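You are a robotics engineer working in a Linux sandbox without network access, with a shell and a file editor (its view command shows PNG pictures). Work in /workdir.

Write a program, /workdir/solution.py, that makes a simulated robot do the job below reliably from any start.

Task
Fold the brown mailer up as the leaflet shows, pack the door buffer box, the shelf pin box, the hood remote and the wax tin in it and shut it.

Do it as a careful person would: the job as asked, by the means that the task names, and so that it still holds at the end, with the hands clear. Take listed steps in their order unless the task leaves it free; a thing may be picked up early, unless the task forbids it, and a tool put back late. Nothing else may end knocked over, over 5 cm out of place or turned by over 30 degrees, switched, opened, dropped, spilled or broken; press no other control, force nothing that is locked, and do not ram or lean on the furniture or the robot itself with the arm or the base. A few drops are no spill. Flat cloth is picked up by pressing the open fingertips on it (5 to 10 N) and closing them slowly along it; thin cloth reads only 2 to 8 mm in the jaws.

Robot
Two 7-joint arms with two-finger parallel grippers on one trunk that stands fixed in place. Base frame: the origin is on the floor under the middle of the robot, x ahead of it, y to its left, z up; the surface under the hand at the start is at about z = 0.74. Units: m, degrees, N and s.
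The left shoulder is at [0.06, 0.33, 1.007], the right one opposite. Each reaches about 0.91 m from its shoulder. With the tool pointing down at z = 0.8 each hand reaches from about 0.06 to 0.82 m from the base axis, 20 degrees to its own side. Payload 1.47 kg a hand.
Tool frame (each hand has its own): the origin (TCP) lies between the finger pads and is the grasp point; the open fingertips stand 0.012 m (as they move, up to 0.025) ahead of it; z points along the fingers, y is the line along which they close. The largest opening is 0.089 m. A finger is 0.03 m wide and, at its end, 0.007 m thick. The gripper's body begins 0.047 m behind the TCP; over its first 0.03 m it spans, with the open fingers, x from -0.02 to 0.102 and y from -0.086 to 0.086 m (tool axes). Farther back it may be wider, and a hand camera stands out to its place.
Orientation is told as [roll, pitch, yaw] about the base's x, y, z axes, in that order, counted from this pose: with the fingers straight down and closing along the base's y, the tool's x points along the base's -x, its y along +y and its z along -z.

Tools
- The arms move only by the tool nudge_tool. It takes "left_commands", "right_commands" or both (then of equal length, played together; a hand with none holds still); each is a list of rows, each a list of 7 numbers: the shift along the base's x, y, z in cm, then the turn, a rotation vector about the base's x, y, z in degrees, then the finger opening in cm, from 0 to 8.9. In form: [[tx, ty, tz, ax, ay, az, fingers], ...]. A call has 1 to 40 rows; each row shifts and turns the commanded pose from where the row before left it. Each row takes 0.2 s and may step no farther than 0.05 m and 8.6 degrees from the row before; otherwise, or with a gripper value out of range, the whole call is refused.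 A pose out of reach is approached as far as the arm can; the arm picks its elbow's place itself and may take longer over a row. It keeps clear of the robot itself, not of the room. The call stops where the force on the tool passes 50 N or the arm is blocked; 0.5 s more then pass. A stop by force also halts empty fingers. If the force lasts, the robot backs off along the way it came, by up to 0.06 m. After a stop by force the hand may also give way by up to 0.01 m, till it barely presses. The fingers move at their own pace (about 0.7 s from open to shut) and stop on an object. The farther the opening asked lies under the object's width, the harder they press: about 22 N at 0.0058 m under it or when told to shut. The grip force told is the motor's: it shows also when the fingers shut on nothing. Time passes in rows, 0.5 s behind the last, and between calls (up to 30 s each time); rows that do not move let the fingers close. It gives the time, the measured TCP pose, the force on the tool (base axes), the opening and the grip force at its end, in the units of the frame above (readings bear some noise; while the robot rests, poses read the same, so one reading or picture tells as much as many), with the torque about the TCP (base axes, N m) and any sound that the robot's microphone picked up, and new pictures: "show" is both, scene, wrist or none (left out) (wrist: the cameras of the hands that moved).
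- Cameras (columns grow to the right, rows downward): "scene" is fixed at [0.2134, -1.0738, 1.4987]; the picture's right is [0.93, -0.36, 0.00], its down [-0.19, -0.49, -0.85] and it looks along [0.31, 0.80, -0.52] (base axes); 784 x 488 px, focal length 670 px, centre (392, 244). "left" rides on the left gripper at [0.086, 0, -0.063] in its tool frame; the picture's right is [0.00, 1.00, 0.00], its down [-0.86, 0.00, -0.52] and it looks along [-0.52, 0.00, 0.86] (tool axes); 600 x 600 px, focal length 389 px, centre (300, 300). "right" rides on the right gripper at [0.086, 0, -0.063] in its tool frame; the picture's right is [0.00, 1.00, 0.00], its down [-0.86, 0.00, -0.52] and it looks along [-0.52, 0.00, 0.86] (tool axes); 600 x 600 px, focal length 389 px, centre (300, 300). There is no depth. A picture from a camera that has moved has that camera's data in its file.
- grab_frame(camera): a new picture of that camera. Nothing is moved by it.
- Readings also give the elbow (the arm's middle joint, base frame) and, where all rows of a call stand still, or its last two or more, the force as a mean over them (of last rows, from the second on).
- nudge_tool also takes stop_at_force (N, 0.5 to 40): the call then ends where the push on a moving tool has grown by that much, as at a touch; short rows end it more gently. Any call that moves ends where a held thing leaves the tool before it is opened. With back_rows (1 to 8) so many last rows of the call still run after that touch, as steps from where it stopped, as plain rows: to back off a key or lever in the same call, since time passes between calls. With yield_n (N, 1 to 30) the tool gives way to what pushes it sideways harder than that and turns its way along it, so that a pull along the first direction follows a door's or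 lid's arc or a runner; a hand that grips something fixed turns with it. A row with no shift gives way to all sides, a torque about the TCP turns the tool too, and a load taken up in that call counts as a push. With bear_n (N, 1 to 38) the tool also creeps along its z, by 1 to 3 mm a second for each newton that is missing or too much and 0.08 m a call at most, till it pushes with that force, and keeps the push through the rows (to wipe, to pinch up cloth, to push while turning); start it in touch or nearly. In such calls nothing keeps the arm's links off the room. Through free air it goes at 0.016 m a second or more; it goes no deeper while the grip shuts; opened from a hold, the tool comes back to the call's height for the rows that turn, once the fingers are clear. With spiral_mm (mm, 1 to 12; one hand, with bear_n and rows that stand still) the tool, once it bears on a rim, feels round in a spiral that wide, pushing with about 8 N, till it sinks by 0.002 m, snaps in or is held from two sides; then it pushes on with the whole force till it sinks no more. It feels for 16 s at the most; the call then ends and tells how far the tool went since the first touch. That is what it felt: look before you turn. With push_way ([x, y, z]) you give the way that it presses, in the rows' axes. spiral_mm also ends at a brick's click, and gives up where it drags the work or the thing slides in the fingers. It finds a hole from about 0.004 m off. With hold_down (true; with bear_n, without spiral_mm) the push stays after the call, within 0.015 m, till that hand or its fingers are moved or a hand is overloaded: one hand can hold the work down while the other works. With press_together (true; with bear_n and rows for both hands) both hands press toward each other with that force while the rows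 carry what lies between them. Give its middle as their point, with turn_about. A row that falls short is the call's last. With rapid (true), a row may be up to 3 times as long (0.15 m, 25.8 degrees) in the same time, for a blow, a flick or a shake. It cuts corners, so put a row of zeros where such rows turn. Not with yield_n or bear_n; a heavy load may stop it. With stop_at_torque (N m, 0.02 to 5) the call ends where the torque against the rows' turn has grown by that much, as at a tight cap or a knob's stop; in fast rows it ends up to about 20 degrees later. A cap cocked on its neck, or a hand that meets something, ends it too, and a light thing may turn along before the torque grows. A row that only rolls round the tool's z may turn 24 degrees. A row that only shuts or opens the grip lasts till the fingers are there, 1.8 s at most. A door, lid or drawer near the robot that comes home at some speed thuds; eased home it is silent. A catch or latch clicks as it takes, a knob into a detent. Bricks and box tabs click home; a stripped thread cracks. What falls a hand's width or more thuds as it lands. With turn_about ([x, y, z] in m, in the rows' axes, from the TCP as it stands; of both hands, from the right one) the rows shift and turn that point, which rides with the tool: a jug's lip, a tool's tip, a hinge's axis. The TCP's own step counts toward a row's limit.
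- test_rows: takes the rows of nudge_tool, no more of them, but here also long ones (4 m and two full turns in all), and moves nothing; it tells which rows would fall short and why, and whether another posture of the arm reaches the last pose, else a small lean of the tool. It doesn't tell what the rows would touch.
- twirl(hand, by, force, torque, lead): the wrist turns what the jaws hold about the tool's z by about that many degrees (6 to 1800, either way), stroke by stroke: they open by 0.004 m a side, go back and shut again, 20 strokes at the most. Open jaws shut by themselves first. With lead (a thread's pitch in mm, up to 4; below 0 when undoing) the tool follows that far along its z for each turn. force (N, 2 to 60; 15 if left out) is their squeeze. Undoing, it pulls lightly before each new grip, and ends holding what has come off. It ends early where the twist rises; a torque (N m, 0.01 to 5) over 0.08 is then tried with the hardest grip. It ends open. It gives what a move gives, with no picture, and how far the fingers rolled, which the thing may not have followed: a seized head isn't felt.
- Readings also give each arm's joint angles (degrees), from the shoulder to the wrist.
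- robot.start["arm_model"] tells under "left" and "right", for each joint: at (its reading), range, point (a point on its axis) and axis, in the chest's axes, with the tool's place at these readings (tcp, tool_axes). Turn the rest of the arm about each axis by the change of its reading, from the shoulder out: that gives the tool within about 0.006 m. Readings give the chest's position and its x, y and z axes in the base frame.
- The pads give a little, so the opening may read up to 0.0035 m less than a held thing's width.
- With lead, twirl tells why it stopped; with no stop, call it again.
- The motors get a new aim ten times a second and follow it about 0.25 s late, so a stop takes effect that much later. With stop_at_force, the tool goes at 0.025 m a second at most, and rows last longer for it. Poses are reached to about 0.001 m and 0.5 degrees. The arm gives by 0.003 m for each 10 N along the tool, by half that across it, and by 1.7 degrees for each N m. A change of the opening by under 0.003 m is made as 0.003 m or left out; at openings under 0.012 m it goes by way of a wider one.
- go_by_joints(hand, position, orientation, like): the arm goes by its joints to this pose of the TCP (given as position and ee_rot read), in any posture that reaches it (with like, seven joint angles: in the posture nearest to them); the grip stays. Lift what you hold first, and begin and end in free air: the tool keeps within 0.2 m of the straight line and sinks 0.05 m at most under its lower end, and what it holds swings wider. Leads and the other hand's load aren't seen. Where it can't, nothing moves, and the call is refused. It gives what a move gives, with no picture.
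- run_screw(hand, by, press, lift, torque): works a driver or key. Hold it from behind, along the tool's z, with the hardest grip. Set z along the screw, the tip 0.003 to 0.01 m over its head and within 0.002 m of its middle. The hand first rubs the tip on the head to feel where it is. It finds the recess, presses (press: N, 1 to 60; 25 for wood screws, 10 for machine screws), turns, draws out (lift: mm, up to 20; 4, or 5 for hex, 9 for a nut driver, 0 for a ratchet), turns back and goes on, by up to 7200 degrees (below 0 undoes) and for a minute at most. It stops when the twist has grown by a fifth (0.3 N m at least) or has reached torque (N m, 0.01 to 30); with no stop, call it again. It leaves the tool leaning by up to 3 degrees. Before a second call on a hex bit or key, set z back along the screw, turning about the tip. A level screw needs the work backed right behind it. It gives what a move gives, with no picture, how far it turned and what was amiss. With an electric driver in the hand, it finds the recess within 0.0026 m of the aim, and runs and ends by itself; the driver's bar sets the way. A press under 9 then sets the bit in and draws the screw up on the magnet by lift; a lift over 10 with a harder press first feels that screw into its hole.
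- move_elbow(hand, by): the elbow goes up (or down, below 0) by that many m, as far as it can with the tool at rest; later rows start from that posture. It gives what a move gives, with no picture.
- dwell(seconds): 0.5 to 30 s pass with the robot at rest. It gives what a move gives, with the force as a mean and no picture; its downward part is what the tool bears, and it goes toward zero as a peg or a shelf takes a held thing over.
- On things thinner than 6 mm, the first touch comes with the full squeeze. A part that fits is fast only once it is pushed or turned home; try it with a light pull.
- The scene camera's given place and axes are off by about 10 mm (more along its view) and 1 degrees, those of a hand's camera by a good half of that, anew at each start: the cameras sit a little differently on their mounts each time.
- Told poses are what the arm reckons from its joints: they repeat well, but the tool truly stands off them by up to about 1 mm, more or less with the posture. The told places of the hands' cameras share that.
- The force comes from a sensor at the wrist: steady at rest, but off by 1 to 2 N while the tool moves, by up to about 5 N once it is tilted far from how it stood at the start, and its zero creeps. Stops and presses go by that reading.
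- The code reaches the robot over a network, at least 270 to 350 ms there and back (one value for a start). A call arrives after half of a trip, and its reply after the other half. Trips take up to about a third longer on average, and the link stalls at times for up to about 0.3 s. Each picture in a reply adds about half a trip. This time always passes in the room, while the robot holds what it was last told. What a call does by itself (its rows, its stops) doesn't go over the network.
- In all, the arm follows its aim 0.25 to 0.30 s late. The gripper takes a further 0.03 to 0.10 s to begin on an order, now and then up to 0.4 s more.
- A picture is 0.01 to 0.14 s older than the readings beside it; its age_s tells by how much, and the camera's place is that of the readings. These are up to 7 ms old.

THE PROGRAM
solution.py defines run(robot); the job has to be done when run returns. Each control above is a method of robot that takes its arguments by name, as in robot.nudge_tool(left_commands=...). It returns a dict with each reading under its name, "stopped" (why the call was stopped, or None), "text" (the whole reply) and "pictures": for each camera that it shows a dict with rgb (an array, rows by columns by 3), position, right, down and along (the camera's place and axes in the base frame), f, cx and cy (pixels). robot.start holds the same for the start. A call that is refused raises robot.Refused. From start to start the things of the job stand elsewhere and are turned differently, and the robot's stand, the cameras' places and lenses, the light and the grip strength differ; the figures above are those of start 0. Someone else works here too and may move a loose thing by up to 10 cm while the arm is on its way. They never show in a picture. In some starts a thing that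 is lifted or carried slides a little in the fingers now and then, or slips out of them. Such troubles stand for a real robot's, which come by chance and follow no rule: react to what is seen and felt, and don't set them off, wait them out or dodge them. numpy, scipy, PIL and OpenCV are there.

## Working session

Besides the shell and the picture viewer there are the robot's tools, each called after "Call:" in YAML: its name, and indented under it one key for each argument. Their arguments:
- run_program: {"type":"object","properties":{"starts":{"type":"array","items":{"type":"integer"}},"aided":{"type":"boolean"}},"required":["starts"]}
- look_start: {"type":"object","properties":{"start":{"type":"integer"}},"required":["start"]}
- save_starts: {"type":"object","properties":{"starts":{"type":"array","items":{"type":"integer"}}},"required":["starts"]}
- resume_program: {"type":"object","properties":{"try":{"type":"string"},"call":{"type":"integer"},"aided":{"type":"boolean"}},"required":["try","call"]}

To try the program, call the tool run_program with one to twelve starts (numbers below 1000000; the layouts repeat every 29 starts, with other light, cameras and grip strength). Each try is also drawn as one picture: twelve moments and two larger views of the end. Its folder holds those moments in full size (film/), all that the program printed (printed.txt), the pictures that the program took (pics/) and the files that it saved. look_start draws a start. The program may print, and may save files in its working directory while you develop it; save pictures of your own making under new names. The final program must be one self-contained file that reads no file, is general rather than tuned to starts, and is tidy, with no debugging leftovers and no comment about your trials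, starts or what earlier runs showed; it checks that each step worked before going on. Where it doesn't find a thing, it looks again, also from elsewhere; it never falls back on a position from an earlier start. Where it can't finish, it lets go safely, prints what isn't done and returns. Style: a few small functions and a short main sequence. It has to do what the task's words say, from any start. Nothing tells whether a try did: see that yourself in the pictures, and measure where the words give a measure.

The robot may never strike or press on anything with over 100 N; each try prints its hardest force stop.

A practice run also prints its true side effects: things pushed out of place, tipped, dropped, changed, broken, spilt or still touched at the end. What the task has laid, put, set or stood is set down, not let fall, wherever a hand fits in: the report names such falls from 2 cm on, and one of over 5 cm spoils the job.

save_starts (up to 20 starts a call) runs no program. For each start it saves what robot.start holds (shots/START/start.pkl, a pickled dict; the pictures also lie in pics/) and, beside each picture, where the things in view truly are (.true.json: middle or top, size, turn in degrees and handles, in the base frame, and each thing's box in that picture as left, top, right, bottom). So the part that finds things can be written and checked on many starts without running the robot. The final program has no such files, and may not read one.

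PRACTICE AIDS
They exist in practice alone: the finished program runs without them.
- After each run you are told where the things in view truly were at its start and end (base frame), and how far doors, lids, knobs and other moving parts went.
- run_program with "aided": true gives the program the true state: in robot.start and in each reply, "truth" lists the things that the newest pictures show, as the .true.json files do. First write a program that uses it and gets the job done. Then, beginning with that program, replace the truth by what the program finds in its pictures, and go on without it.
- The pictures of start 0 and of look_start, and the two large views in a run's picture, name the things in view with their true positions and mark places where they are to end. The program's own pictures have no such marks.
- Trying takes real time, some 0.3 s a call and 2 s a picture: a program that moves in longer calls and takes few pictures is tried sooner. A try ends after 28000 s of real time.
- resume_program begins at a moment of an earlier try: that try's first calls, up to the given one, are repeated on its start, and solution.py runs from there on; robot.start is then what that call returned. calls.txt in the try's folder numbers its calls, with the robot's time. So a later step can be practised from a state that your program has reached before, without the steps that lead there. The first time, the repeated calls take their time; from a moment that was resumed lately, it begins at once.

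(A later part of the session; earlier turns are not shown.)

View /workdir/dev/v.png

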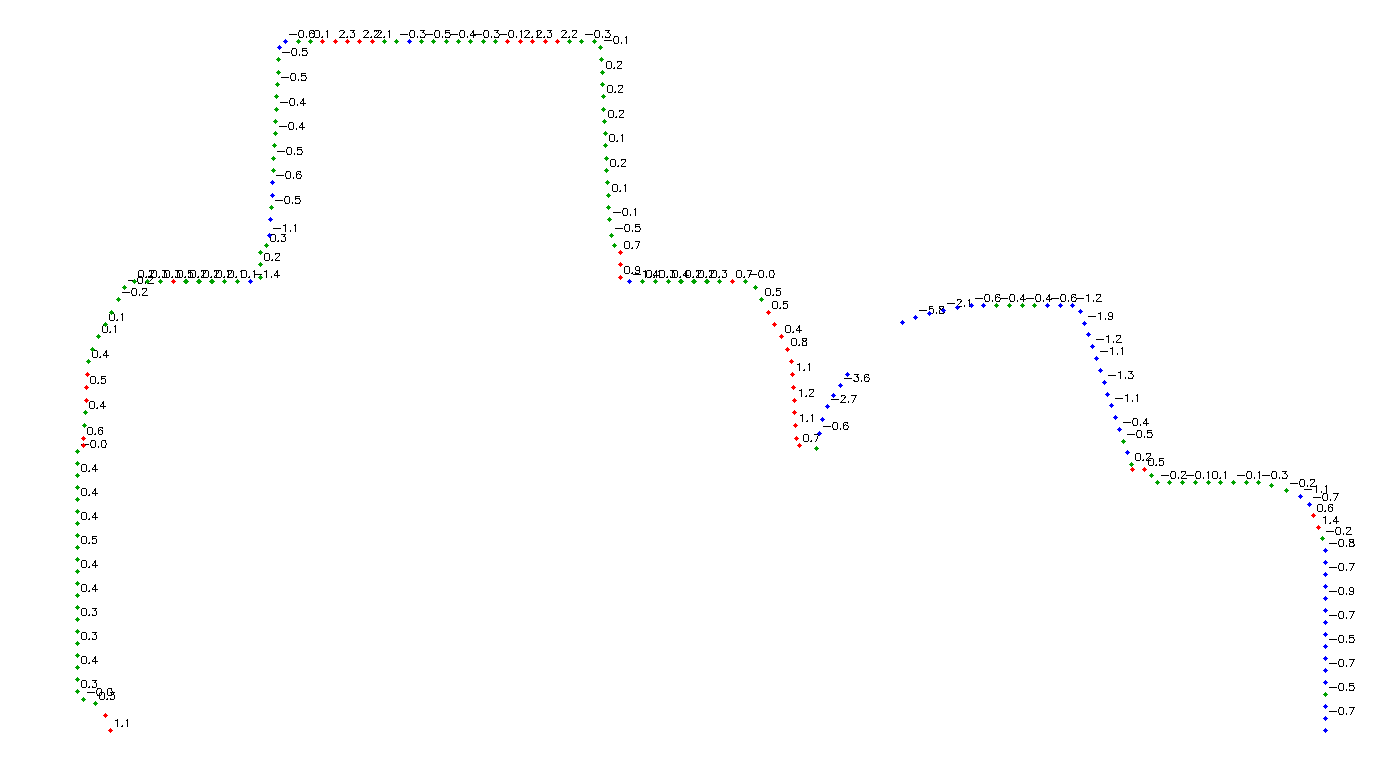

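```bash
cd /workdir; ls src dev; wc -l src/*.py dev/*.py; cat src/a_geo.py
```

```text
dev:
all_left.png
all_right.png
all_scene.png
clear.py
e.py
e1.py
e2.py
e3.py
geo.py
hand.py
items.py
kin.py
leaf.png
lib.py
lid.py
log.py
mk.sh
mk2.sh
mont.py
o2.py
ortho.py
pack.py
steps.py
summ.py
t.py
tv.py
tv2.py
tv3.py
tv4.py
v.png
v2.png

src:
a_geo.py
b_see.py
c_bot.py
d_scene.py
e_things.py
  223 src/a_geo.py
  305 src/b_see.py
  140 src/c_bot.py
  112 src/d_scene.py
  198 src/e_things.py
   65 dev/clear.py
    7 dev/e.py
   20 dev/e1.py
   28 dev/e2.py
   14 dev/e3.py
   21 dev/geo.py
   20 dev/hand.py
   12 dev/items.py
   21 dev/kin.py
  102 dev/lib.py
   54 dev/lid.py
   83 dev/log.py
   11 dev/mont.py
   13 dev/o2.py
   21 dev/ortho.py
   27 dev/pack.py
  171 dev/steps.py
   17 dev/summ.py
    8 dev/t.py
   17 dev/tv.py
   12 dev/tv2.py
   16 dev/tv3.py
   23 dev/tv4.py
 1761 total
"""Fold the roll-end mailer, pack the four things in it and shut it.

Lengths are in mm and angles in degrees. A hand or a side is +1 (left) or -1 (right).
The mailer's own axes are u (toward the lid), v (to its left) and z (up from the table),
with the origin under the middle of its floor.
"""
from collections import namedtuple
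from itertools import permutations

import cv2
import numpy as np
from scipy.spatial.transform import Rotation

LEFT, RIGHT = 1, -1
BOTH = (LEFT, RIGHT)
NAME = {LEFT: 'left', RIGHT: 'right'}
TABLE = 740.0
OPEN = 89
FAR = 680  # from a shoulder; beyond it an upright hand is at the end of its reach
UP = np.array([0.0, 0.0, 1.0])
TOOL_DOWN = np.diag([-1.0, 1.0, -1.0])
ramp = np.interp


class Failed(Exception):
    """A step did not work and cannot be made good."""


# ---------------------------------------------------------------- geometry

def sin(a):
    return np.sin(np.radians(a))


def cos(a):
    return np.cos(np.radians(a))


def wrap(a, low=-180):
    return (a - low) % 360 + low


def vec(*parts):
    return np.array(parts, float)


def level(azimuth):
    return vec(cos(azimuth), sin(azimuth), 0)


def azimuth_of(d):
    return np.degrees(np.arctan2(d[1], d[0]))


def rot(axis, angle):
    axis = np.asarray(axis, float)
    return Rotation.from_rotvec(axis / np.linalg.norm(axis) * angle, degrees=True).as_matrix()


def turn_of(matrix):
    return Rotation.from_matrix(matrix).as_rotvec(degrees=True)


def span(a, b, step):
    return np.linspace(a, b, int(abs(b - a) / step) + 2)


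def attitude(camera, lean=0, toward=0):
    """Fingers down, the hand's camera at an azimuth, its body leaning toward another."""
    return rot(level(toward + 90), lean) @ rot(UP, camera - 180) @ TOOL_DOWN


def leaning(camera, lean):
    """The same with the lean as a level vector."""
    return attitude(camera, np.linalg.norm(lean), azimuth_of(lean))


def lean_of(axes):
    """The lean of an attitude as a level vector."""
    return level(azimuth_of(-axes[:, 2])) * np.degrees(np.arccos(min(-axes[2, 2], 1)))


def roll_of(h, axes):
    """The camera's azimuth, mirrored for the left hand, in the range that the wrist can pass through."""
    upright = leaning(180, lean_of(axes)).T @ axes
    return wrap(-h * (180 - azimuth_of(upright[:, 0])), -145)


def tip_length(width):
    """How far the fingertips stand ahead of the TCP at this opening."""
    return np.sqrt(55 ** 2 - (width / 2 - 9) ** 2) - 29.9


class Pose(namedtuple('Pose', 'at axes width')):
    """A hand's TCP and axes in the base frame, and its opening."""

    def shifted(self, by):
        return self._replace(at=self.at + by)

    def at_height(self, z):
        return self._replace(at=vec(*self.at[:2], TABLE + z))

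    def opened(self, width):
        return self._replace(width=width)


class Frame:
    """A place and turn on the table."""

    def __init__(self, x, y, yaw):
        self.x, self.y, self.yaw = x, y, yaw
        self.origin, self.axes = vec(x, y, TABLE), rot(UP, yaw)

    def world(self, p):
        return self.origin + np.asarray(p, float) @ self.axes.T

    def local(self, p):
        return (p - self.origin) @ self.axes

    def pose(self, p, axes, width=0, finger=None):
        """The pose with the middle of the fingertips at p, or else the lowest corner
        of the pad that lies in the direction `finger`."""
        tip = vec(0, 0, tip_length(width))
        if finger is not None:
            tip[0] = -15 * np.clip(axes[2, 0] / 0.15, -1, 1)
            tip[1] = width / 2 * np.sign(axes[:, 1] @ finger)
        return Pose(self.world(p - axes @ tip), self.axes @ axes, width)


BASE = Frame(0, 0, 0)


# ---------------------------------------------------------------- the things

def mailer_panels():
    """name: (parent, point on its crease, direction away from the crease, outline when flat)"""
    def both_sides(half):
        return half + [(u, -v) for u, v in half[::-1]]

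    panels = {
        'floor': (None, (0, 0), (1, 0), both_sides([(-59, 98.3), (59, 98.3)])),
        'front': ('floor', (-59, 0), (-1, 0),
                  both_sides([(-110, 2), (-113, 8), (-121, 11), (-121, 95), (-59, 95)])),
        'back': ('floor', (59, 0), (1, 0), both_sides([(59, 95), (122, 95)])),
        'lid': ('back', (122, 0), (1, 0), both_sides([(122, 87), (237, 87)])),
        'tuck': ('lid', (237, 0), (1, 0), both_sides([(237, 82.5), (275, 82.5), (289, 77), (295, 62)])),
    }
    ear = [(61, 95), (119, 95), (117, 125), (104, 149.5), (61, 149.5)]
    wing = [(124, 86.5), (128, 106), (139, 124), (156, 137), (175, 141.5), (213, 141.5), (231, 86.5)]
    for s in BOTH:
        for name, parent, outline in (
                ('front ear', 'front', [(-u, v) for u, v in ear]), ('back ear', 'back', ear),
                ('wing', 'lid', wing),
                ('outer', 'floor', [(-60, 98.3), (60, 98.3), (60, 161.4), (-60, 161.4)]),
                ('top', ('outer', s), [(-57, 161.4), (57, 161.4), (57, 168.1), (-57, 168.1)]),
                ('inner', ('top', s), [(-56.5, 168.1), (56.5, 168.1), (53.5, 229.5), (-53.5, 229.5)])):
            panels[name, s] = (parent, (0, s * outline[0][1]), (0, s), [(u, s * v) for u, v in outline])
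    return panels


PANELS = mailer_panels()
MIDDLE = vec(55, 0, 0)  # of the flat blank


class Slab:
    """An upright prism, with points along the rims of its two faces."""

    def __init__(self, outline, height):
        outline = np.array(outline, float)
        if cv2.contourArea(outline.astype('f4'), oriented=True) < 0:
            outline = outline[::-1]
        self.corners = np.array([[[*p, z] for p in outline] for z in (0, height)])
        points, outward = [], []
        for a, b in zip(outline, np.roll(outline, -1, 0)):
            count = max(int(np.linalg.norm(b - a) / 4), 1)
            for k in (np.arange(count) + 0.5) / count:
                points += [[*(a + (b - a) * k), z] for z in (0, height)]
                outward += 2 * [vec(b[1] - a[1], a[0] - b[0], 0) / np.linalg.norm(b - a)]
        self.points, self.outward = np.array(points), np.array(outward)


class Mailer:
    """The mailer's place and the angles of its creases."""
    slabs = {name: Slab(panel[3], 3) for name, panel in PANELS.items()}

    def __init__(self, frame, folds=()):
        self.frame, self.folds = frame, {**dict.fromkeys(PANELS, 0.0), **dict(folds)}

    def parts(self):
        """(slab, axes, origin) of each panel in the base frame."""
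        placed = {None: (self.frame.axes, self.frame.origin)}
        for name, (parent, crease, away, _) in PANELS.items():
            axes, origin = placed[parent]
            crease, fold = vec(*crease, 1.5), rot((away[1], -away[0], 0), self.folds[name])
            placed[name] = axes @ fold, origin + axes @ (crease - fold @ crease)
        return [(self.slabs[name], *placed[name]) for name in PANELS]


# A thing's top is painted in patches: (x, y, length, width, corner radius, log of its colour over the table's).
Kind = namedtuple('Kind', 'height patches')
KINDS = {
    'door buffer box': Kind(17, [(0, 0, 66, 44, 0, (0.54, 0.5, 0.45)), (0, -5, 66, 2, 0, (-0.2, 0, -0.1)),
                                 (16.5, -14, 21, 9, 0, (0, 0, 0)), (-1, 8, 54, 5, 0, (0.3, 0.33, 0.28))]),
    'hood remote': Kind(16, [(0, 0, 78, 36, 4, (-0.7, -0.7, -0.7)), (-27, 0, 6, 20, 0, (-0.1, -0.1, -0.1)),
                             *[(x, 0, 10.5, 10.5, 5.2, (0.2, 0.2, 0.2)) for x in (-15, -1.3, 12.5)],
                             (26.5, 0, 10.5, 10.5, 5.2, (-0.5, 0, -0.5))]),
    'shelf pin box': Kind(18, [(0, 0, 62, 40, 0, (-0.5, -0.2, 0.17)), (0, -5, 62, 2, 0, (0.3, 0.3, 0.35)),
                               (16, -13, 22, 11, 0, (0.25, 0.22, 0.22)), (0, 7.5, 50, 6, 0, (0.1, 0.15, 0.3))]),
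    'wax tin': Kind(18, [(0, 0, 48, 48, 24, (0.2, -0.46, -0.6)), (0, 0, 26, 26, 13, (0.25, -0.25, -0.35))]),
}


class Thing:
    """One of the things to pack, its length along the frame's first axis."""

    def __init__(self, name, frame, floor=0):
        self.name, self.frame, self.floor = name, frame, floor
        self.length, self.width = KINDS[name].patches[0][2:4]
        self.round = self.length == self.width

    def parts(self):
        corners = [(1, 1), (-1, 1), (-1, -1), (1, -1)] * vec(self.length, self.width) / 2
        return [(Slab(corners, KINDS[self.name].height), self.frame.axes, self.frame.origin)]
```

```bash
cd /workdir; cat src/b_see.py
```

```text
# ---------------------------------------------------------------- seeing

FINGERS_IN_VIEW = np.array([[(0, 430), (90, 372), (165, 372), (165, 475), (95, 600), (0, 600)],
                            [(600, 430), (510, 372), (435, 372), (435, 475), (505, 600), (600, 600)]])


class Camera:
    """What has been learnt about a hand camera: the error of its told mounting and its colour cast."""

    def __init__(self):
        self.error = np.zeros(7)
        self.gain = None


class View:
    """A hand camera's picture, taken with open fingers."""

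    def __init__(self, picture, camera):
        self.camera = camera
        self.place = np.array(picture['position']) * 1000
        self.axes = np.array([picture['right'], picture['down'], picture['along']], float)
        self.focal, self.centre = picture['f'], vec(picture['cx'], picture['cy']) - 0.5
        self.clear = np.ones(picture['rgb'].shape[:2], np.uint8)
        cv2.fillPoly(self.clear, FINGERS_IN_VIEW, 0)
        rgb = cv2.GaussianBlur(picture['rgb'].astype('f4'), (0, 0), 0.8)
        if camera.gain is None:
            camera.gain = self.grey_balance(rgb)
        rgb = rgb * camera.gain + 13
        r, g, b = np.moveaxis(rgb / rgb.sum(2, keepdims=True), 2, 0)
        self.brown = r - b
        self.card = np.float32(self.clear * np.where(self.brown > CARD_TINT, 1, -1))
        self.colours = np.log(rgb / np.median(rgb[self.clear > 0]))
        self.trust = np.minimum(cv2.distanceTransform(np.pad(self.clear, 1), cv2.DIST_L2, 3)[1:-1, 1:-1], 30) ** 2

    def grey_balance(self, rgb):
        """Channel gains that make the table grey."""
        grid = np.mgrid[480:800:8, -450:450:8].reshape(2, -1).T
        at = self.project(BASE.world(np.c_[grid, 0 * grid[:, 0]]))
        colours = sample(rgb, at[sample(self.clear, at) > 0]) + 1
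        colours = colours[colours.sum(1) > 0.5 * np.median(colours.sum(1))]
        warmth = (colours[:, 0] - colours[:, 2]) / colours.sum(1)
        grey = np.median(colours[warmth < np.percentile(warmth, 10) + 0.06], 0)
        return (grey.mean() / grey).astype('f4')

    def project(self, points, error=None):
        error = self.camera.error if error is None else error
        p = (points - self.place) @ self.axes.T - error[:3]
        p = p @ Rotation.from_rotvec(error[3:6], degrees=True).as_matrix()
        return self.centre + self.focal * (1 + error[6] / 100) * p[..., :2] / np.maximum(p[..., 2:], 10)

    def shape_of(self, thing):
        """The mask of the thing as it would look from here."""
        mask = np.zeros_like(self.clear)
        for slab, axes, origin in thing.parts():
            faces = np.rint(self.project(slab.corners @ axes.T + origin) * 16).astype('i4')
            sides = np.stack([faces[0], faces[1], np.roll(faces[1], 1, 0), np.roll(faces[0], 1, 0)], 1)
            for polygon in (*faces, *sides):
                cv2.fillPoly(mask, [polygon], 1, shift=4)
        return mask

    def from_above(self, image, chart, z):
        """The image redrawn on the chart, for what lies at this height."""
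        return sample(image, self.project(chart.points + UP * z))

    def weight(self, chart, z):
        """How well each cell of the chart is seen."""
        return self.from_above(self.trust, chart, z) * (300 / np.linalg.norm(chart.points - self.place, axis=2)) ** 4


def sample(image, at):
    """The image's values at these (column, row) places; 0 outside of it."""
    shape = at.shape[:-1]
    grid = at.reshape(-1, shape[-1] if len(shape) > 1 else 1, 2).astype('f4')
    return cv2.remap(image, grid, None, cv2.INTER_LINEAR).reshape(shape + image.shape[2:])


class Chart:
    """A raster on the table with x along its columns and y along its rows."""

    def __init__(self, low, high, step):
        self.low, self.step = vec(*low), step
        y, x = np.mgrid[low[1]:high[1]:step, low[0]:high[0]:step]
        self.points = BASE.world(np.dstack([x, y, 0 * x]))

    def cells(self, points):
        return (np.asarray(points)[..., :2] - self.low) / self.step

    def footprint(self, thing):
        mask = np.zeros(self.points.shape[:2], np.uint8)
        for slab, axes, origin in thing.parts():
            cv2.fillPoly(mask, [np.rint(self.cells(slab.corners[0] @ axes.T + origin)).astype('i4')], 1)
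        return mask


def around(frame, radius, step):
    return Chart((frame.x - radius, frame.y - radius), (frame.x + radius + 1, frame.y + radius + 1), step)


DESK = Chart((200, -760), (1040, 760), 3)
CARD_TINT = 0.115
CARD_COLOUR = vec(0.2, -0.05, -0.35)


def rim_points(thing):
    parts = thing.parts()
    return (np.vstack([slab.points @ axes.T + origin for slab, axes, origin in parts]),
            np.vstack([slab.outward @ axes.T for slab, axes, _ in parts]))


def find_rim(view, thing, reach):
    """Where the picture shows the thing's outline, within `reach` pixels of where it is expected:
    the rim points' numbers, their normals, the places found along those, and the share found."""
    points, outward = rim_points(thing)
    at = view.project(points)
    along = view.project(points + np.vstack([np.cross(axes[:, 2], slab.outward @ axes.T)
                                             for slab, axes, _ in thing.parts()])) - at
    normal = along[:, ::-1] * (1, -1) / (np.linalg.norm(along, axis=1)[:, None] + 1e-9)
    mask = view.shape_of(thing)
    covered = lambda d: sample(mask, at + d * normal) > 0
    normal[covered(2.5)] *= -1
    keep = ~covered(1.6) & ~covered(4) & ~covered(0.6 * reach) & covered(-3)
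    for d in (-reach - 3, 0, reach + 3):
        keep &= sample(view.clear, at + d * normal) > 0
    index = np.flatnonzero(keep)
    if not len(index):
        return index, normal[index], np.zeros(0), 0
    offsets = np.arange(-reach - 2.5, reach + 2.6, 0.5)
    line = sample(view.brown, at[index, None] + offsets[:, None] * normal[index, None])
    step = (line[:, :-10] + line[:, 2:-8] + line[:, 4:-6] - line[:, 6:-4] - line[:, 8:-2] - line[:, 10:]) / 3
    a, b, c = step[:, :-2], step[:, 1:-1], step[:, 2:]
    peaks = b * (b >= a) * (b >= c) * (b > 0.045) * np.exp(-0.5 * (offsets[6:-6] / reach) ** 2)
    places = offsets[6:-6] + 0.25 * (a - c) / np.minimum(a - 2 * b + c, -1e-9)
    found, good = places[np.arange(len(index)), peaks.argmax(1)], peaks.max(1) > 0
    index = index[good]
    return index, normal[index], np.sum(at[index] * normal[index], 1) + found[good], len(good)


def fit(views, make, start, spread, reaches=(20, 12, 7, 4, 3), calibrate=False):
    """Adjust the numbers from which `make` builds a thing till its outline matches the pictures,
    and with `calibrate` the cameras' errors too. Gives the numbers and the share of the outline seen."""
    cameras = list(dict.fromkeys(view.camera for view in views)) if calibrate else []
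    count = len(start)
    x = np.concatenate([start] + [camera.error for camera in cameras])
    prior = np.concatenate([start] + [np.zeros(7)] * len(cameras))
    spread = np.concatenate([spread] + [(5, 5, 5, 0.6, 0.6, 0.6, 1)] * len(cameras))

    def misses(x, rims):
        errors = {camera: x[count + 7 * i:][:7] for i, camera in enumerate(cameras)}
        points = rim_points(make(x[:count]))[0]
        return np.concatenate([np.sum(view.project(points[index], errors.get(view.camera)) * normal, 1) - found
                               for view, (index, normal, found, _) in zip(views, rims)])

    for reach in reaches:
        rims = [find_rim(view, make(x[:count]), reach) for view in views]
        miss = misses(x, rims)
        slope = np.array([(misses(x + 0.01 * d, rims) - miss) / 0.01 for d in np.eye(len(x))]).T
        change = np.zeros(len(x))
        for scale in (reach / 2, reach / 3, reach / 4, reach / 4):
            weighted = slope.T / (1 + ((miss + slope @ change) / scale) ** 2) ** 2 / 9
            change = -np.linalg.solve(weighted @ slope + np.diag(spread ** -2.0),
                                      weighted @ miss + (x - prior) / spread ** 2)
        x = x + change
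        for i, camera in enumerate(cameras):
            camera.error = x[count + 7 * i:][:7]
    return x[:count], np.sum(abs(misses(x, rims)) < 2) / max(sum(rim[3] for rim in rims), 1)


def search_mailer(views, folds):
    """The mailer's rough place anywhere on the table, from the card that lies flat."""
    votes = sum(view.from_above(view.card, DESK, 3) for view in views).clip(-1, 1)
    stamp = around(BASE, 321, DESK.step)
    votes = np.pad(votes, len(stamp.points) // 2)
    best = -np.inf, None
    for yaw in range(-180, 180, 4):
        inside = stamp.footprint(Mailer(Frame(0, 0, yaw), folds)).astype('f4')
        score = cv2.matchTemplate(votes, 2 * inside - cv2.dilate(inside, np.ones((15, 15))), cv2.TM_CCORR)
        if score.max() > best[0]:
            best = score.max(), Frame(*DESK.points[np.unravel_index(score.argmax(), score.shape)][:2], yaw)
    return Mailer(best[1], folds)


def overlap(views, mailer):
    """How many more of the pixels that the mailer would cover are card than are not."""
    return sum(np.sum(view.card[view.shape_of(mailer) > 0]) for view in views)


def slide_mailer(views, mailer):
    """The mailer shifted and turned, step by step, for as long as it covers more card."""
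    score = overlap(views, mailer)
    for size in (32, 16, 8, 4):
        better = True
        while better:
            better = False
            for x, y, yaw in np.vstack([np.eye(3), -np.eye(3)]) * (size, size, size / 3):
                moved = Mailer(Frame(mailer.frame.x + x, mailer.frame.y + y, mailer.frame.yaw + yaw), mailer.folds)
                if (gained := overlap(views, moved)) > score + 50:
                    mailer, score, better = moved, gained, True
    return mailer


def choose_folds(views, mailer, choices):
    """The mailer with that choice of crease angles which covers most card; in doubt the first."""
    mailers = [Mailer(mailer.frame, {**mailer.folds, **choice}) for choice in choices]
    scores = [overlap(views, each) + 250 * (each is mailers[0]) for each in mailers]
    return mailers[np.argmax(scores)]


def fit_mailer(views, mailer, loose=(), **options):
    """The mailer moved, and its loose creases turned, to match the pictures; and how well it does."""
    def make(x):
        return Mailer(Frame(*x[:3]), {**mailer.folds, **dict(zip(loose, x[3:]))})

    f = mailer.frame
    x, seen = fit(views, make, [f.x, f.y, f.yaw] + [mailer.folds[name] for name in loose],
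                  [30, 30, 10] + [10] * len(loose), **options)
    return make(x), seen


def bare_table(views):
    """The cells of DESK that show the grey table top."""
    votes = 0
    for view in views:
        seen = view.from_above(view.clear, DESK, 0) > 0
        colours = view.from_above(view.colours, DESK, 0)
        grey, light = seen & (np.ptp(colours, axis=2) < 0.15), colours.mean(2)
        votes = votes + 2 * (grey & (light > np.percentile(light[grey], 85) - 0.95)) - 1 * seen
    bare = cv2.morphologyEx(np.uint8(votes > 0), cv2.MORPH_OPEN, np.ones((3, 3)))
    _, labels, sizes, _ = cv2.connectedComponentsWithStats(bare)
    return (labels > 0) & (sizes[labels, cv2.CC_STAT_AREA] > 1000)


def near_edge(bare):
    """A frame on the table's near edge, straight ahead of the robot and facing inward."""
    rows = np.flatnonzero(bare.any(1))
    x, y = DESK.points[rows, bare[rows].argmax(1), :2].T
    lines = [(x[i] - slope * y[i], slope) for i in range(0, len(x), 4) for slope in np.arange(-0.3, 0.3, 0.005)]
    start, slope = max(lines, key=lambda line: np.sum(abs(x - line[0] - line[1] * y) < 5))
    on = abs(x - start - slope * y) < 7
    slope, start = np.polyfit(y[on], x[on], 1)
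    return Frame(start - DESK.step / 2, 0, -azimuth_of((1, slope)))


def mosaic(views, chart, z):
    """The log colours of what lies at this height, mostly from the nearest views."""
    total, weights = 0, 1e-9
    for view in views:
        weight = view.weight(chart, z)[..., None]
        total, weights = total + weight * view.from_above(view.colours, chart, z), weights + weight
    return np.float32(total / weights)


def painted_top(name, yaw, step, ground, slant):
    """The thing's top on a ground of that colour, and a mask of it and its margin
    without its sides, which reach as far as `slant`."""
    def distance(patch, shift=0):
        x, y, length, width, radius, _ = patch
        out = abs(Frame(0, 0, yaw).local(points - shift)[..., :2] - (x, y)) - (length / 2, width / 2) + radius
        return np.linalg.norm(np.maximum(out, 0), axis=2) + np.minimum(out.max(2), 0) - radius

    points, patches = around(BASE, 48, step).points, KINDS[name].patches
    picture = np.zeros(points.shape) + ground
    for patch in patches:
        picture += np.clip(0.5 - distance(patch) / max(step, 2), 0, 1)[..., None] * (patch[5] - picture)
    top = distance(patches[0])
    sides = (top > -1) & (np.min([distance(patches[0], k * slant) for k in (0.3, 0.6, 1)], 0) < np.minimum(top - 1, 3))
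    return picture, np.float32((top < MARGIN) & ~sides)


MARGIN = 6
SHADE = -0.2
HUES = np.float32([(0.3, 0.3, 0.3), (1, 0, -1), (-0.7, 1.4, -0.7)]).T


def matches(name, views, chart, yaws, floor, slant=0 * UP):
    """Yield the frames where the thing's painted top correlates best with the pictures, and how well."""
    image = mosaic(views, chart, floor + KINDS[name].height) @ HUES
    squares, scores = np.sum(image ** 2, 2), []
    for yaw in yaws:
        picture, mask = painted_top(name, yaw, chart.step, (CARD_COLOUR if floor else 0) + SHADE, slant)
        mask /= mask.sum()
        picture = (picture - np.tensordot(mask, picture)) @ HUES
        shared = sum(cv2.filter2D(image[..., c], -1, np.float32(mask * picture[..., c])) for c in range(3))
        varied = cv2.filter2D(squares, -1, mask) - np.sum(cv2.filter2D(image, -1, mask) ** 2, 2)
        scores.append(shared / np.sqrt((abs(varied) + 0.005) * np.tensordot(mask, picture ** 2).sum()))
    scores, turns = np.max(scores, 0), np.argmax(scores, 0)
    for _ in range(4):
        cell = np.unravel_index(scores.argmax(), scores.shape)
        yield Frame(*chart.points[cell][:2], yaws[turns[cell]]), scores[cell]
        scores[np.linalg.norm(chart.points - chart.points[cell], axis=2) < 40] = -1


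def search_thing(name, views, chart, floor=0):
    """The thing, searched for coarsely on the chart and then finely, or None if it is not seen."""
    height, no_turn = KINDS[name].height, name == 'wax tin'
    for rough, _ in matches(name, views, chart, [0] if no_turn else np.arange(0, 360, 12), floor):
        yaws = [0] if no_turn else rough.yaw + np.add.outer((0, 180), np.arange(-16, 17, 2)).ravel()
        for view in sorted(views, key=lambda view: -view.weight(around(rough, 36, 12), floor + height).min())[:2]:
            sight = view.place - rough.origin
            frame, score = next(matches(name, [view], around(rough, 64, 1), yaws, floor,
                                        sight * (1, 1, 0) * height / sight[2]))
            if score > 0.66:
                return Thing(name, frame, floor)
    return None
```

```bash
cd /workdir; cat src/c_bot.py src/d_scene.py
```

```text
# ---------------------------------------------------------------- the robot

def shoulder(h):
    return vec(60, 330 * h, 1007)


def outward(h, point):
    return level(azimuth_of(point - shoulder(h)))


def fill_in(poses, step, turn):
    """The poses after the first, with more between them where they lie too far apart for a row."""
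    path = []
    for a, b in zip(poses, poses[1:]):
        twist = turn_of(b.axes @ a.axes.T)
        count = max(1, int(np.ceil(max(np.linalg.norm(b.at - a.at) / step, np.linalg.norm(twist) / turn) - 1e-6)))
        path += [Pose(a.at + (b.at - a.at) * k, Rotation.from_rotvec(twist * k, degrees=True).as_matrix() @ a.axes,
                      a.width + (b.width - a.width) * k) for k in np.arange(1, count + 1) / count]
    return path


def row(a, b):
    return np.r_[(b.at - a.at) / 10, turn_of(b.axes @ a.axes.T), np.clip(b.width, 0, OPEN) / 10].tolist()


def swing(h, start, goal):
    """The way between two poses on which the wrist rolls the way round that it can."""
    rolls, leans = (np.array(part) for part in zip(*[(roll_of(h, p.axes), lean_of(p.axes)) for p in (start, goal)]))
    return [Pose(start.at + (goal.at - start.at) * k, leaning(-h * (rolls @ (1 - k, k)), (1 - k, k) @ leans),
                 goal.width) for k in np.linspace(0, 1, int(np.ptp(rolls) / 90) + 2)[1:]]


class Bot:
    """The robot in mm, with the pose that each hand was last told."""

    def __init__(self, robot):
        self.robot, self.reply = robot, robot.start
        self.cameras = {h: Camera() for h in BOTH}
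        self.aim = {h: self.pose(h) for h in BOTH}

    def read(self, h, name):
        return np.array(self.reply[f'{NAME[h]}_{name}'])

    def pose(self, h):
        axes = Rotation.from_euler('xyz', self.read(h, 'ee_rot'), degrees=True).as_matrix() @ TOOL_DOWN
        return Pose(self.read(h, 'position') * 1000, axes, min(float(self.read(h, 'width')) * 1000, OPEN))

    def force(self, h):
        return self.read(h, 'contact_force')

    def tip(self, h):
        at, axes, width = self.pose(h)
        return at + axes[:, 2] * tip_length(width)

    def aim_here(self, h):
        self.aim[h] = self.pose(h).opened(self.aim[h].width)

    def fell_short(self, h):
        pose, aim = self.pose(h), self.aim[h]
        return (np.linalg.norm(pose.at - aim.at) > 5 + np.linalg.norm(self.force(h))
                or np.linalg.norm(turn_of(pose.axes @ aim.axes.T)) > 4)

    def move_both(self, ways, step=35, turn=7, **options):
        """Lead each hand through its poses. Tells whether they got to the end."""
        paths = {h: fill_in([self.aim[h], *way], step, turn) for h, way in ways.items()}
        count = max(map(len, paths.values()))
        for first in range(0, count, 40):
            rows = {}
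            for h, path in paths.items():
                poses = [self.aim[h]] + [path[min(i, len(path) - 1)] for i in range(first, min(first + 40, count))]
                rows[NAME[h] + '_commands'], self.aim[h] = list(map(row, poses, poses[1:])), poses[-1]
            self.reply = self.robot.nudge_tool(**rows, **options)
            short = [h for h in paths if self.reply['stopped'] or 'bear_n' not in options and self.fell_short(h)]
            for h in paths if 'bear_n' in options else short:
                self.aim_here(h)
            if short:
                return False
        return True

    def move(self, h, *way, **options):
        return self.move_both({h: way}, **options)

    def shift(self, h, by, **options):
        return self.move(h, self.aim[h].shifted(by), **options)

    def grip(self, h, width):
        self.move(h, self.aim[h].opened(width))
        return self.pose(h).width

    def travel(self, stops):
        """Take each hand through free air by way of its stops. Tells whether they got there."""
        ways = {h: [pose for a, b in zip([self.aim[h], *way], way) for pose in swing(h, a, b)]
                for h, way in stops.items()}
        return self.move_both(ways, turn=8.4)

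    def jump(self, h, pose):
        """Go to the pose by the joints, with the elbow high and well away from the other arm."""
        self.reply = self.robot.go_by_joints(
            hand=NAME[h], position=(pose.at / 1000).tolist(), like=[5, -10, 0, 110, 0, 75, 10 - roll_of(h, pose.axes)],
            orientation=Rotation.from_matrix(pose.axes @ TOOL_DOWN).as_euler('xyz', degrees=True).tolist())
        self.aim_here(h)

    def view(self, h):
        return View(self.robot.grab_frame(camera=NAME[h])['pictures'][NAME[h]], self.cameras[h])

    def touch(self, h, pose):
        """Lower the hand past the pose till it touches. Tells how high above the pose that was."""
        self.move(h, pose.shifted(6 * UP))
        self.move(h, pose.shifted(-8 * UP), step=1.5, stop_at_force=2.5)
        return self.pose(h).at[2] - pose.at[2]

    def bear(self, h, force):
        """Press down and keep pressing, making up for the way the arm gives outward."""
        give = 0.33 * force * outward(h, self.aim[h].at)
        self.move(h, *[self.aim[h].shifted(-k * give) for k in (0, 0.2, 0.5, 0.75, 0.9, 1, 1, 1, 1, 1)],
                  bear_n=force, hold_down=True, push_way=[0, 0, -1])

    def hold(self, h, pose, force):
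        self.touch(h, pose)
        self.bear(h, force)

    def let_up(self, hands, height):
        """Ease off what the hands press on, and lift them."""
        goals, ways = {h: self.pose(h).opened(self.aim[h].width).shifted(height * UP) for h in hands}, {}
        for h in hands:
            ease = max(self.force(h)[2], 0) * (0.33 * outward(h, self.aim[h].at) + UP / 1.5)
            ways[h] = [self.aim[h].shifted(k * ease) for k in (0.25, 0.5, 0.75, 1, 1)]
        self.move_both(ways)
        for _ in range(3):
            for h in hands:
                self.aim_here(h)
            if self.move_both({h: [goal] for h, goal in goals.items()}, step=12):
                return


def pressed(h, pose, depth):
    """The aim that presses down at the pose, making up for the way the arm gives outward."""
    return pose.shifted(-depth * (UP + 0.45 * outward(h, pose.at)))


# ---------------------------------------------------------------- keeping track

# Where the right hand looks from: its fingertips, its camera's azimuth and its lean toward that.
SURVEY = [((395, -230, 410), 165, 12), ((620, -170, 280), 0, 0), ((560, -114, 305), -90, 0)]
OTHER_LOOKS = [((560, -420, 300), -90, 0), ((640, -300, 300), 180, 0), ((480, -380, 280), 0, 0)]


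def look_poses(look):
    (x, y, z), camera, lean = look
    return {h: BASE.pose((x, -h * y, z), attitude(-h * camera, lean, -h * camera), OPEN) for h in BOTH}


def views_from(bot, poses):
    high = {h: bot.aim[h].at_height(max(bot.aim[h].at[2] - TABLE, 260)) for h in poses}
    bot.travel({h: [high[h], pose] for h, pose in poses.items()})
    return [bot.view(h) for h in poses]


def park(bot, frame, cameras, height=130, width=None):
    """Take the hands up and out beside the mailer, and turn their cameras to these azimuths there."""
    stops = {}
    for h, camera in cameras.items():
        aim = bot.aim[h]
        goal = Pose(frame.world((-15, h * 255, height)), frame.axes @ attitude(camera),
                    aim.width if width is None else width)
        risen = aim.at_height(max(aim.at[2] - TABLE, 130))
        stops[h] = [risen, risen._replace(at=vec(*goal.at[:2], risen.at[2]),
                                          axes=attitude(-h * roll_of(h, aim.axes))), goal]
    bot.travel(stops)


def any_angle(name, expected, most=110):
    """Choices for a crease: the expected angle first."""
    return [{name: angle} for angle in (expected, *range(0, most + 1, 8))]


class Scene:
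    """What is known of the table, the mailer and the things."""

    def __init__(self, bot):
        self.bot = bot
        for h, pose in look_poses(SURVEY[0]).items():
            bot.grip(h, OPEN)
            bot.jump(h, pose)
        views = []
        for look in SURVEY + OTHER_LOOKS:
            views += views_from(bot, look_poses(look))
            if len(views) >= 2 * len(SURVEY):
                self.mailer, seen = fit_mailer(views, search_mailer(views, {}), calibrate=True,
                                               reaches=(24, 16, 10, 6, 4, 3, 3))
                self.things = {name: search_thing(name, views, DESK) for name in KINDS}
                if seen > 0.5 and all(self.things.values()):
                    break
        else:
            raise Failed('the mailer and the four things were not all found')
        bare = bare_table(views)
        self.edge = near_edge(bare)
        covered = sum(DESK.footprint(each) for each in (self.mailer, *self.things.values()))
        self.table = bare | (distance_from(covered) < 25) & (self.edge.local(DESK.points)[..., 0] > 0)

    @property
    def frame(self):
        return self.mailer.frame

    @property
    def folds(self):
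        return self.mailer.folds

    def check(self, *choices):
        """Look at the mailer from both sides; measure its place, and its creases among these choices."""
        for turn in (0, 45, -45):
            beside = Frame(*self.frame.world(MIDDLE / 2)[:2], self.edge.yaw)
            park(self.bot, beside, {h: h * (90 + turn) for h in BOTH}, 250, OPEN)
            for h in BOTH:
                if abs(self.bot.read(h, 'joint angles')[2]) > 20:
                    self.bot.jump(h, self.bot.aim[h])
            views = [self.bot.view(h) for h in BOTH]
            mailer = Mailer(self.frame, {**self.folds, **{k: v for each in choices for k, v in each[0].items()}})
            for _ in range(2):
                for each in choices:
                    mailer = choose_folds(views, mailer, each)
                mailer = slide_mailer(views, mailer)
            mailer, seen = fit_mailer(views, mailer, [name for name, angle in mailer.folds.items() if angle])
            if seen > 0.4:
                self.mailer = mailer
                return seen
        raise Failed('the mailer is not as it should be')

    def search(self, name):
        """Look for a thing that is not where it was, from one place after another."""
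        for look in SURVEY[::-1] + OTHER_LOOKS:
            thing = search_thing(name, views_from(self.bot, look_poses(look)), DESK)
            if thing:
                self.things[name] = thing
                return thing
        raise Failed(f'the {name} was not found')


def distance_from(mask):
    return cv2.distanceTransform(np.uint8(mask == 0), cv2.DIST_L2, 5) * DESK.step


def until(done, step, what, tries=3):
    """Repeat the step till it is seen to be done."""
    for _ in range(tries):
        if done():
            return
        step()
    if not done():
        raise Failed(f'{what} did not work')
```

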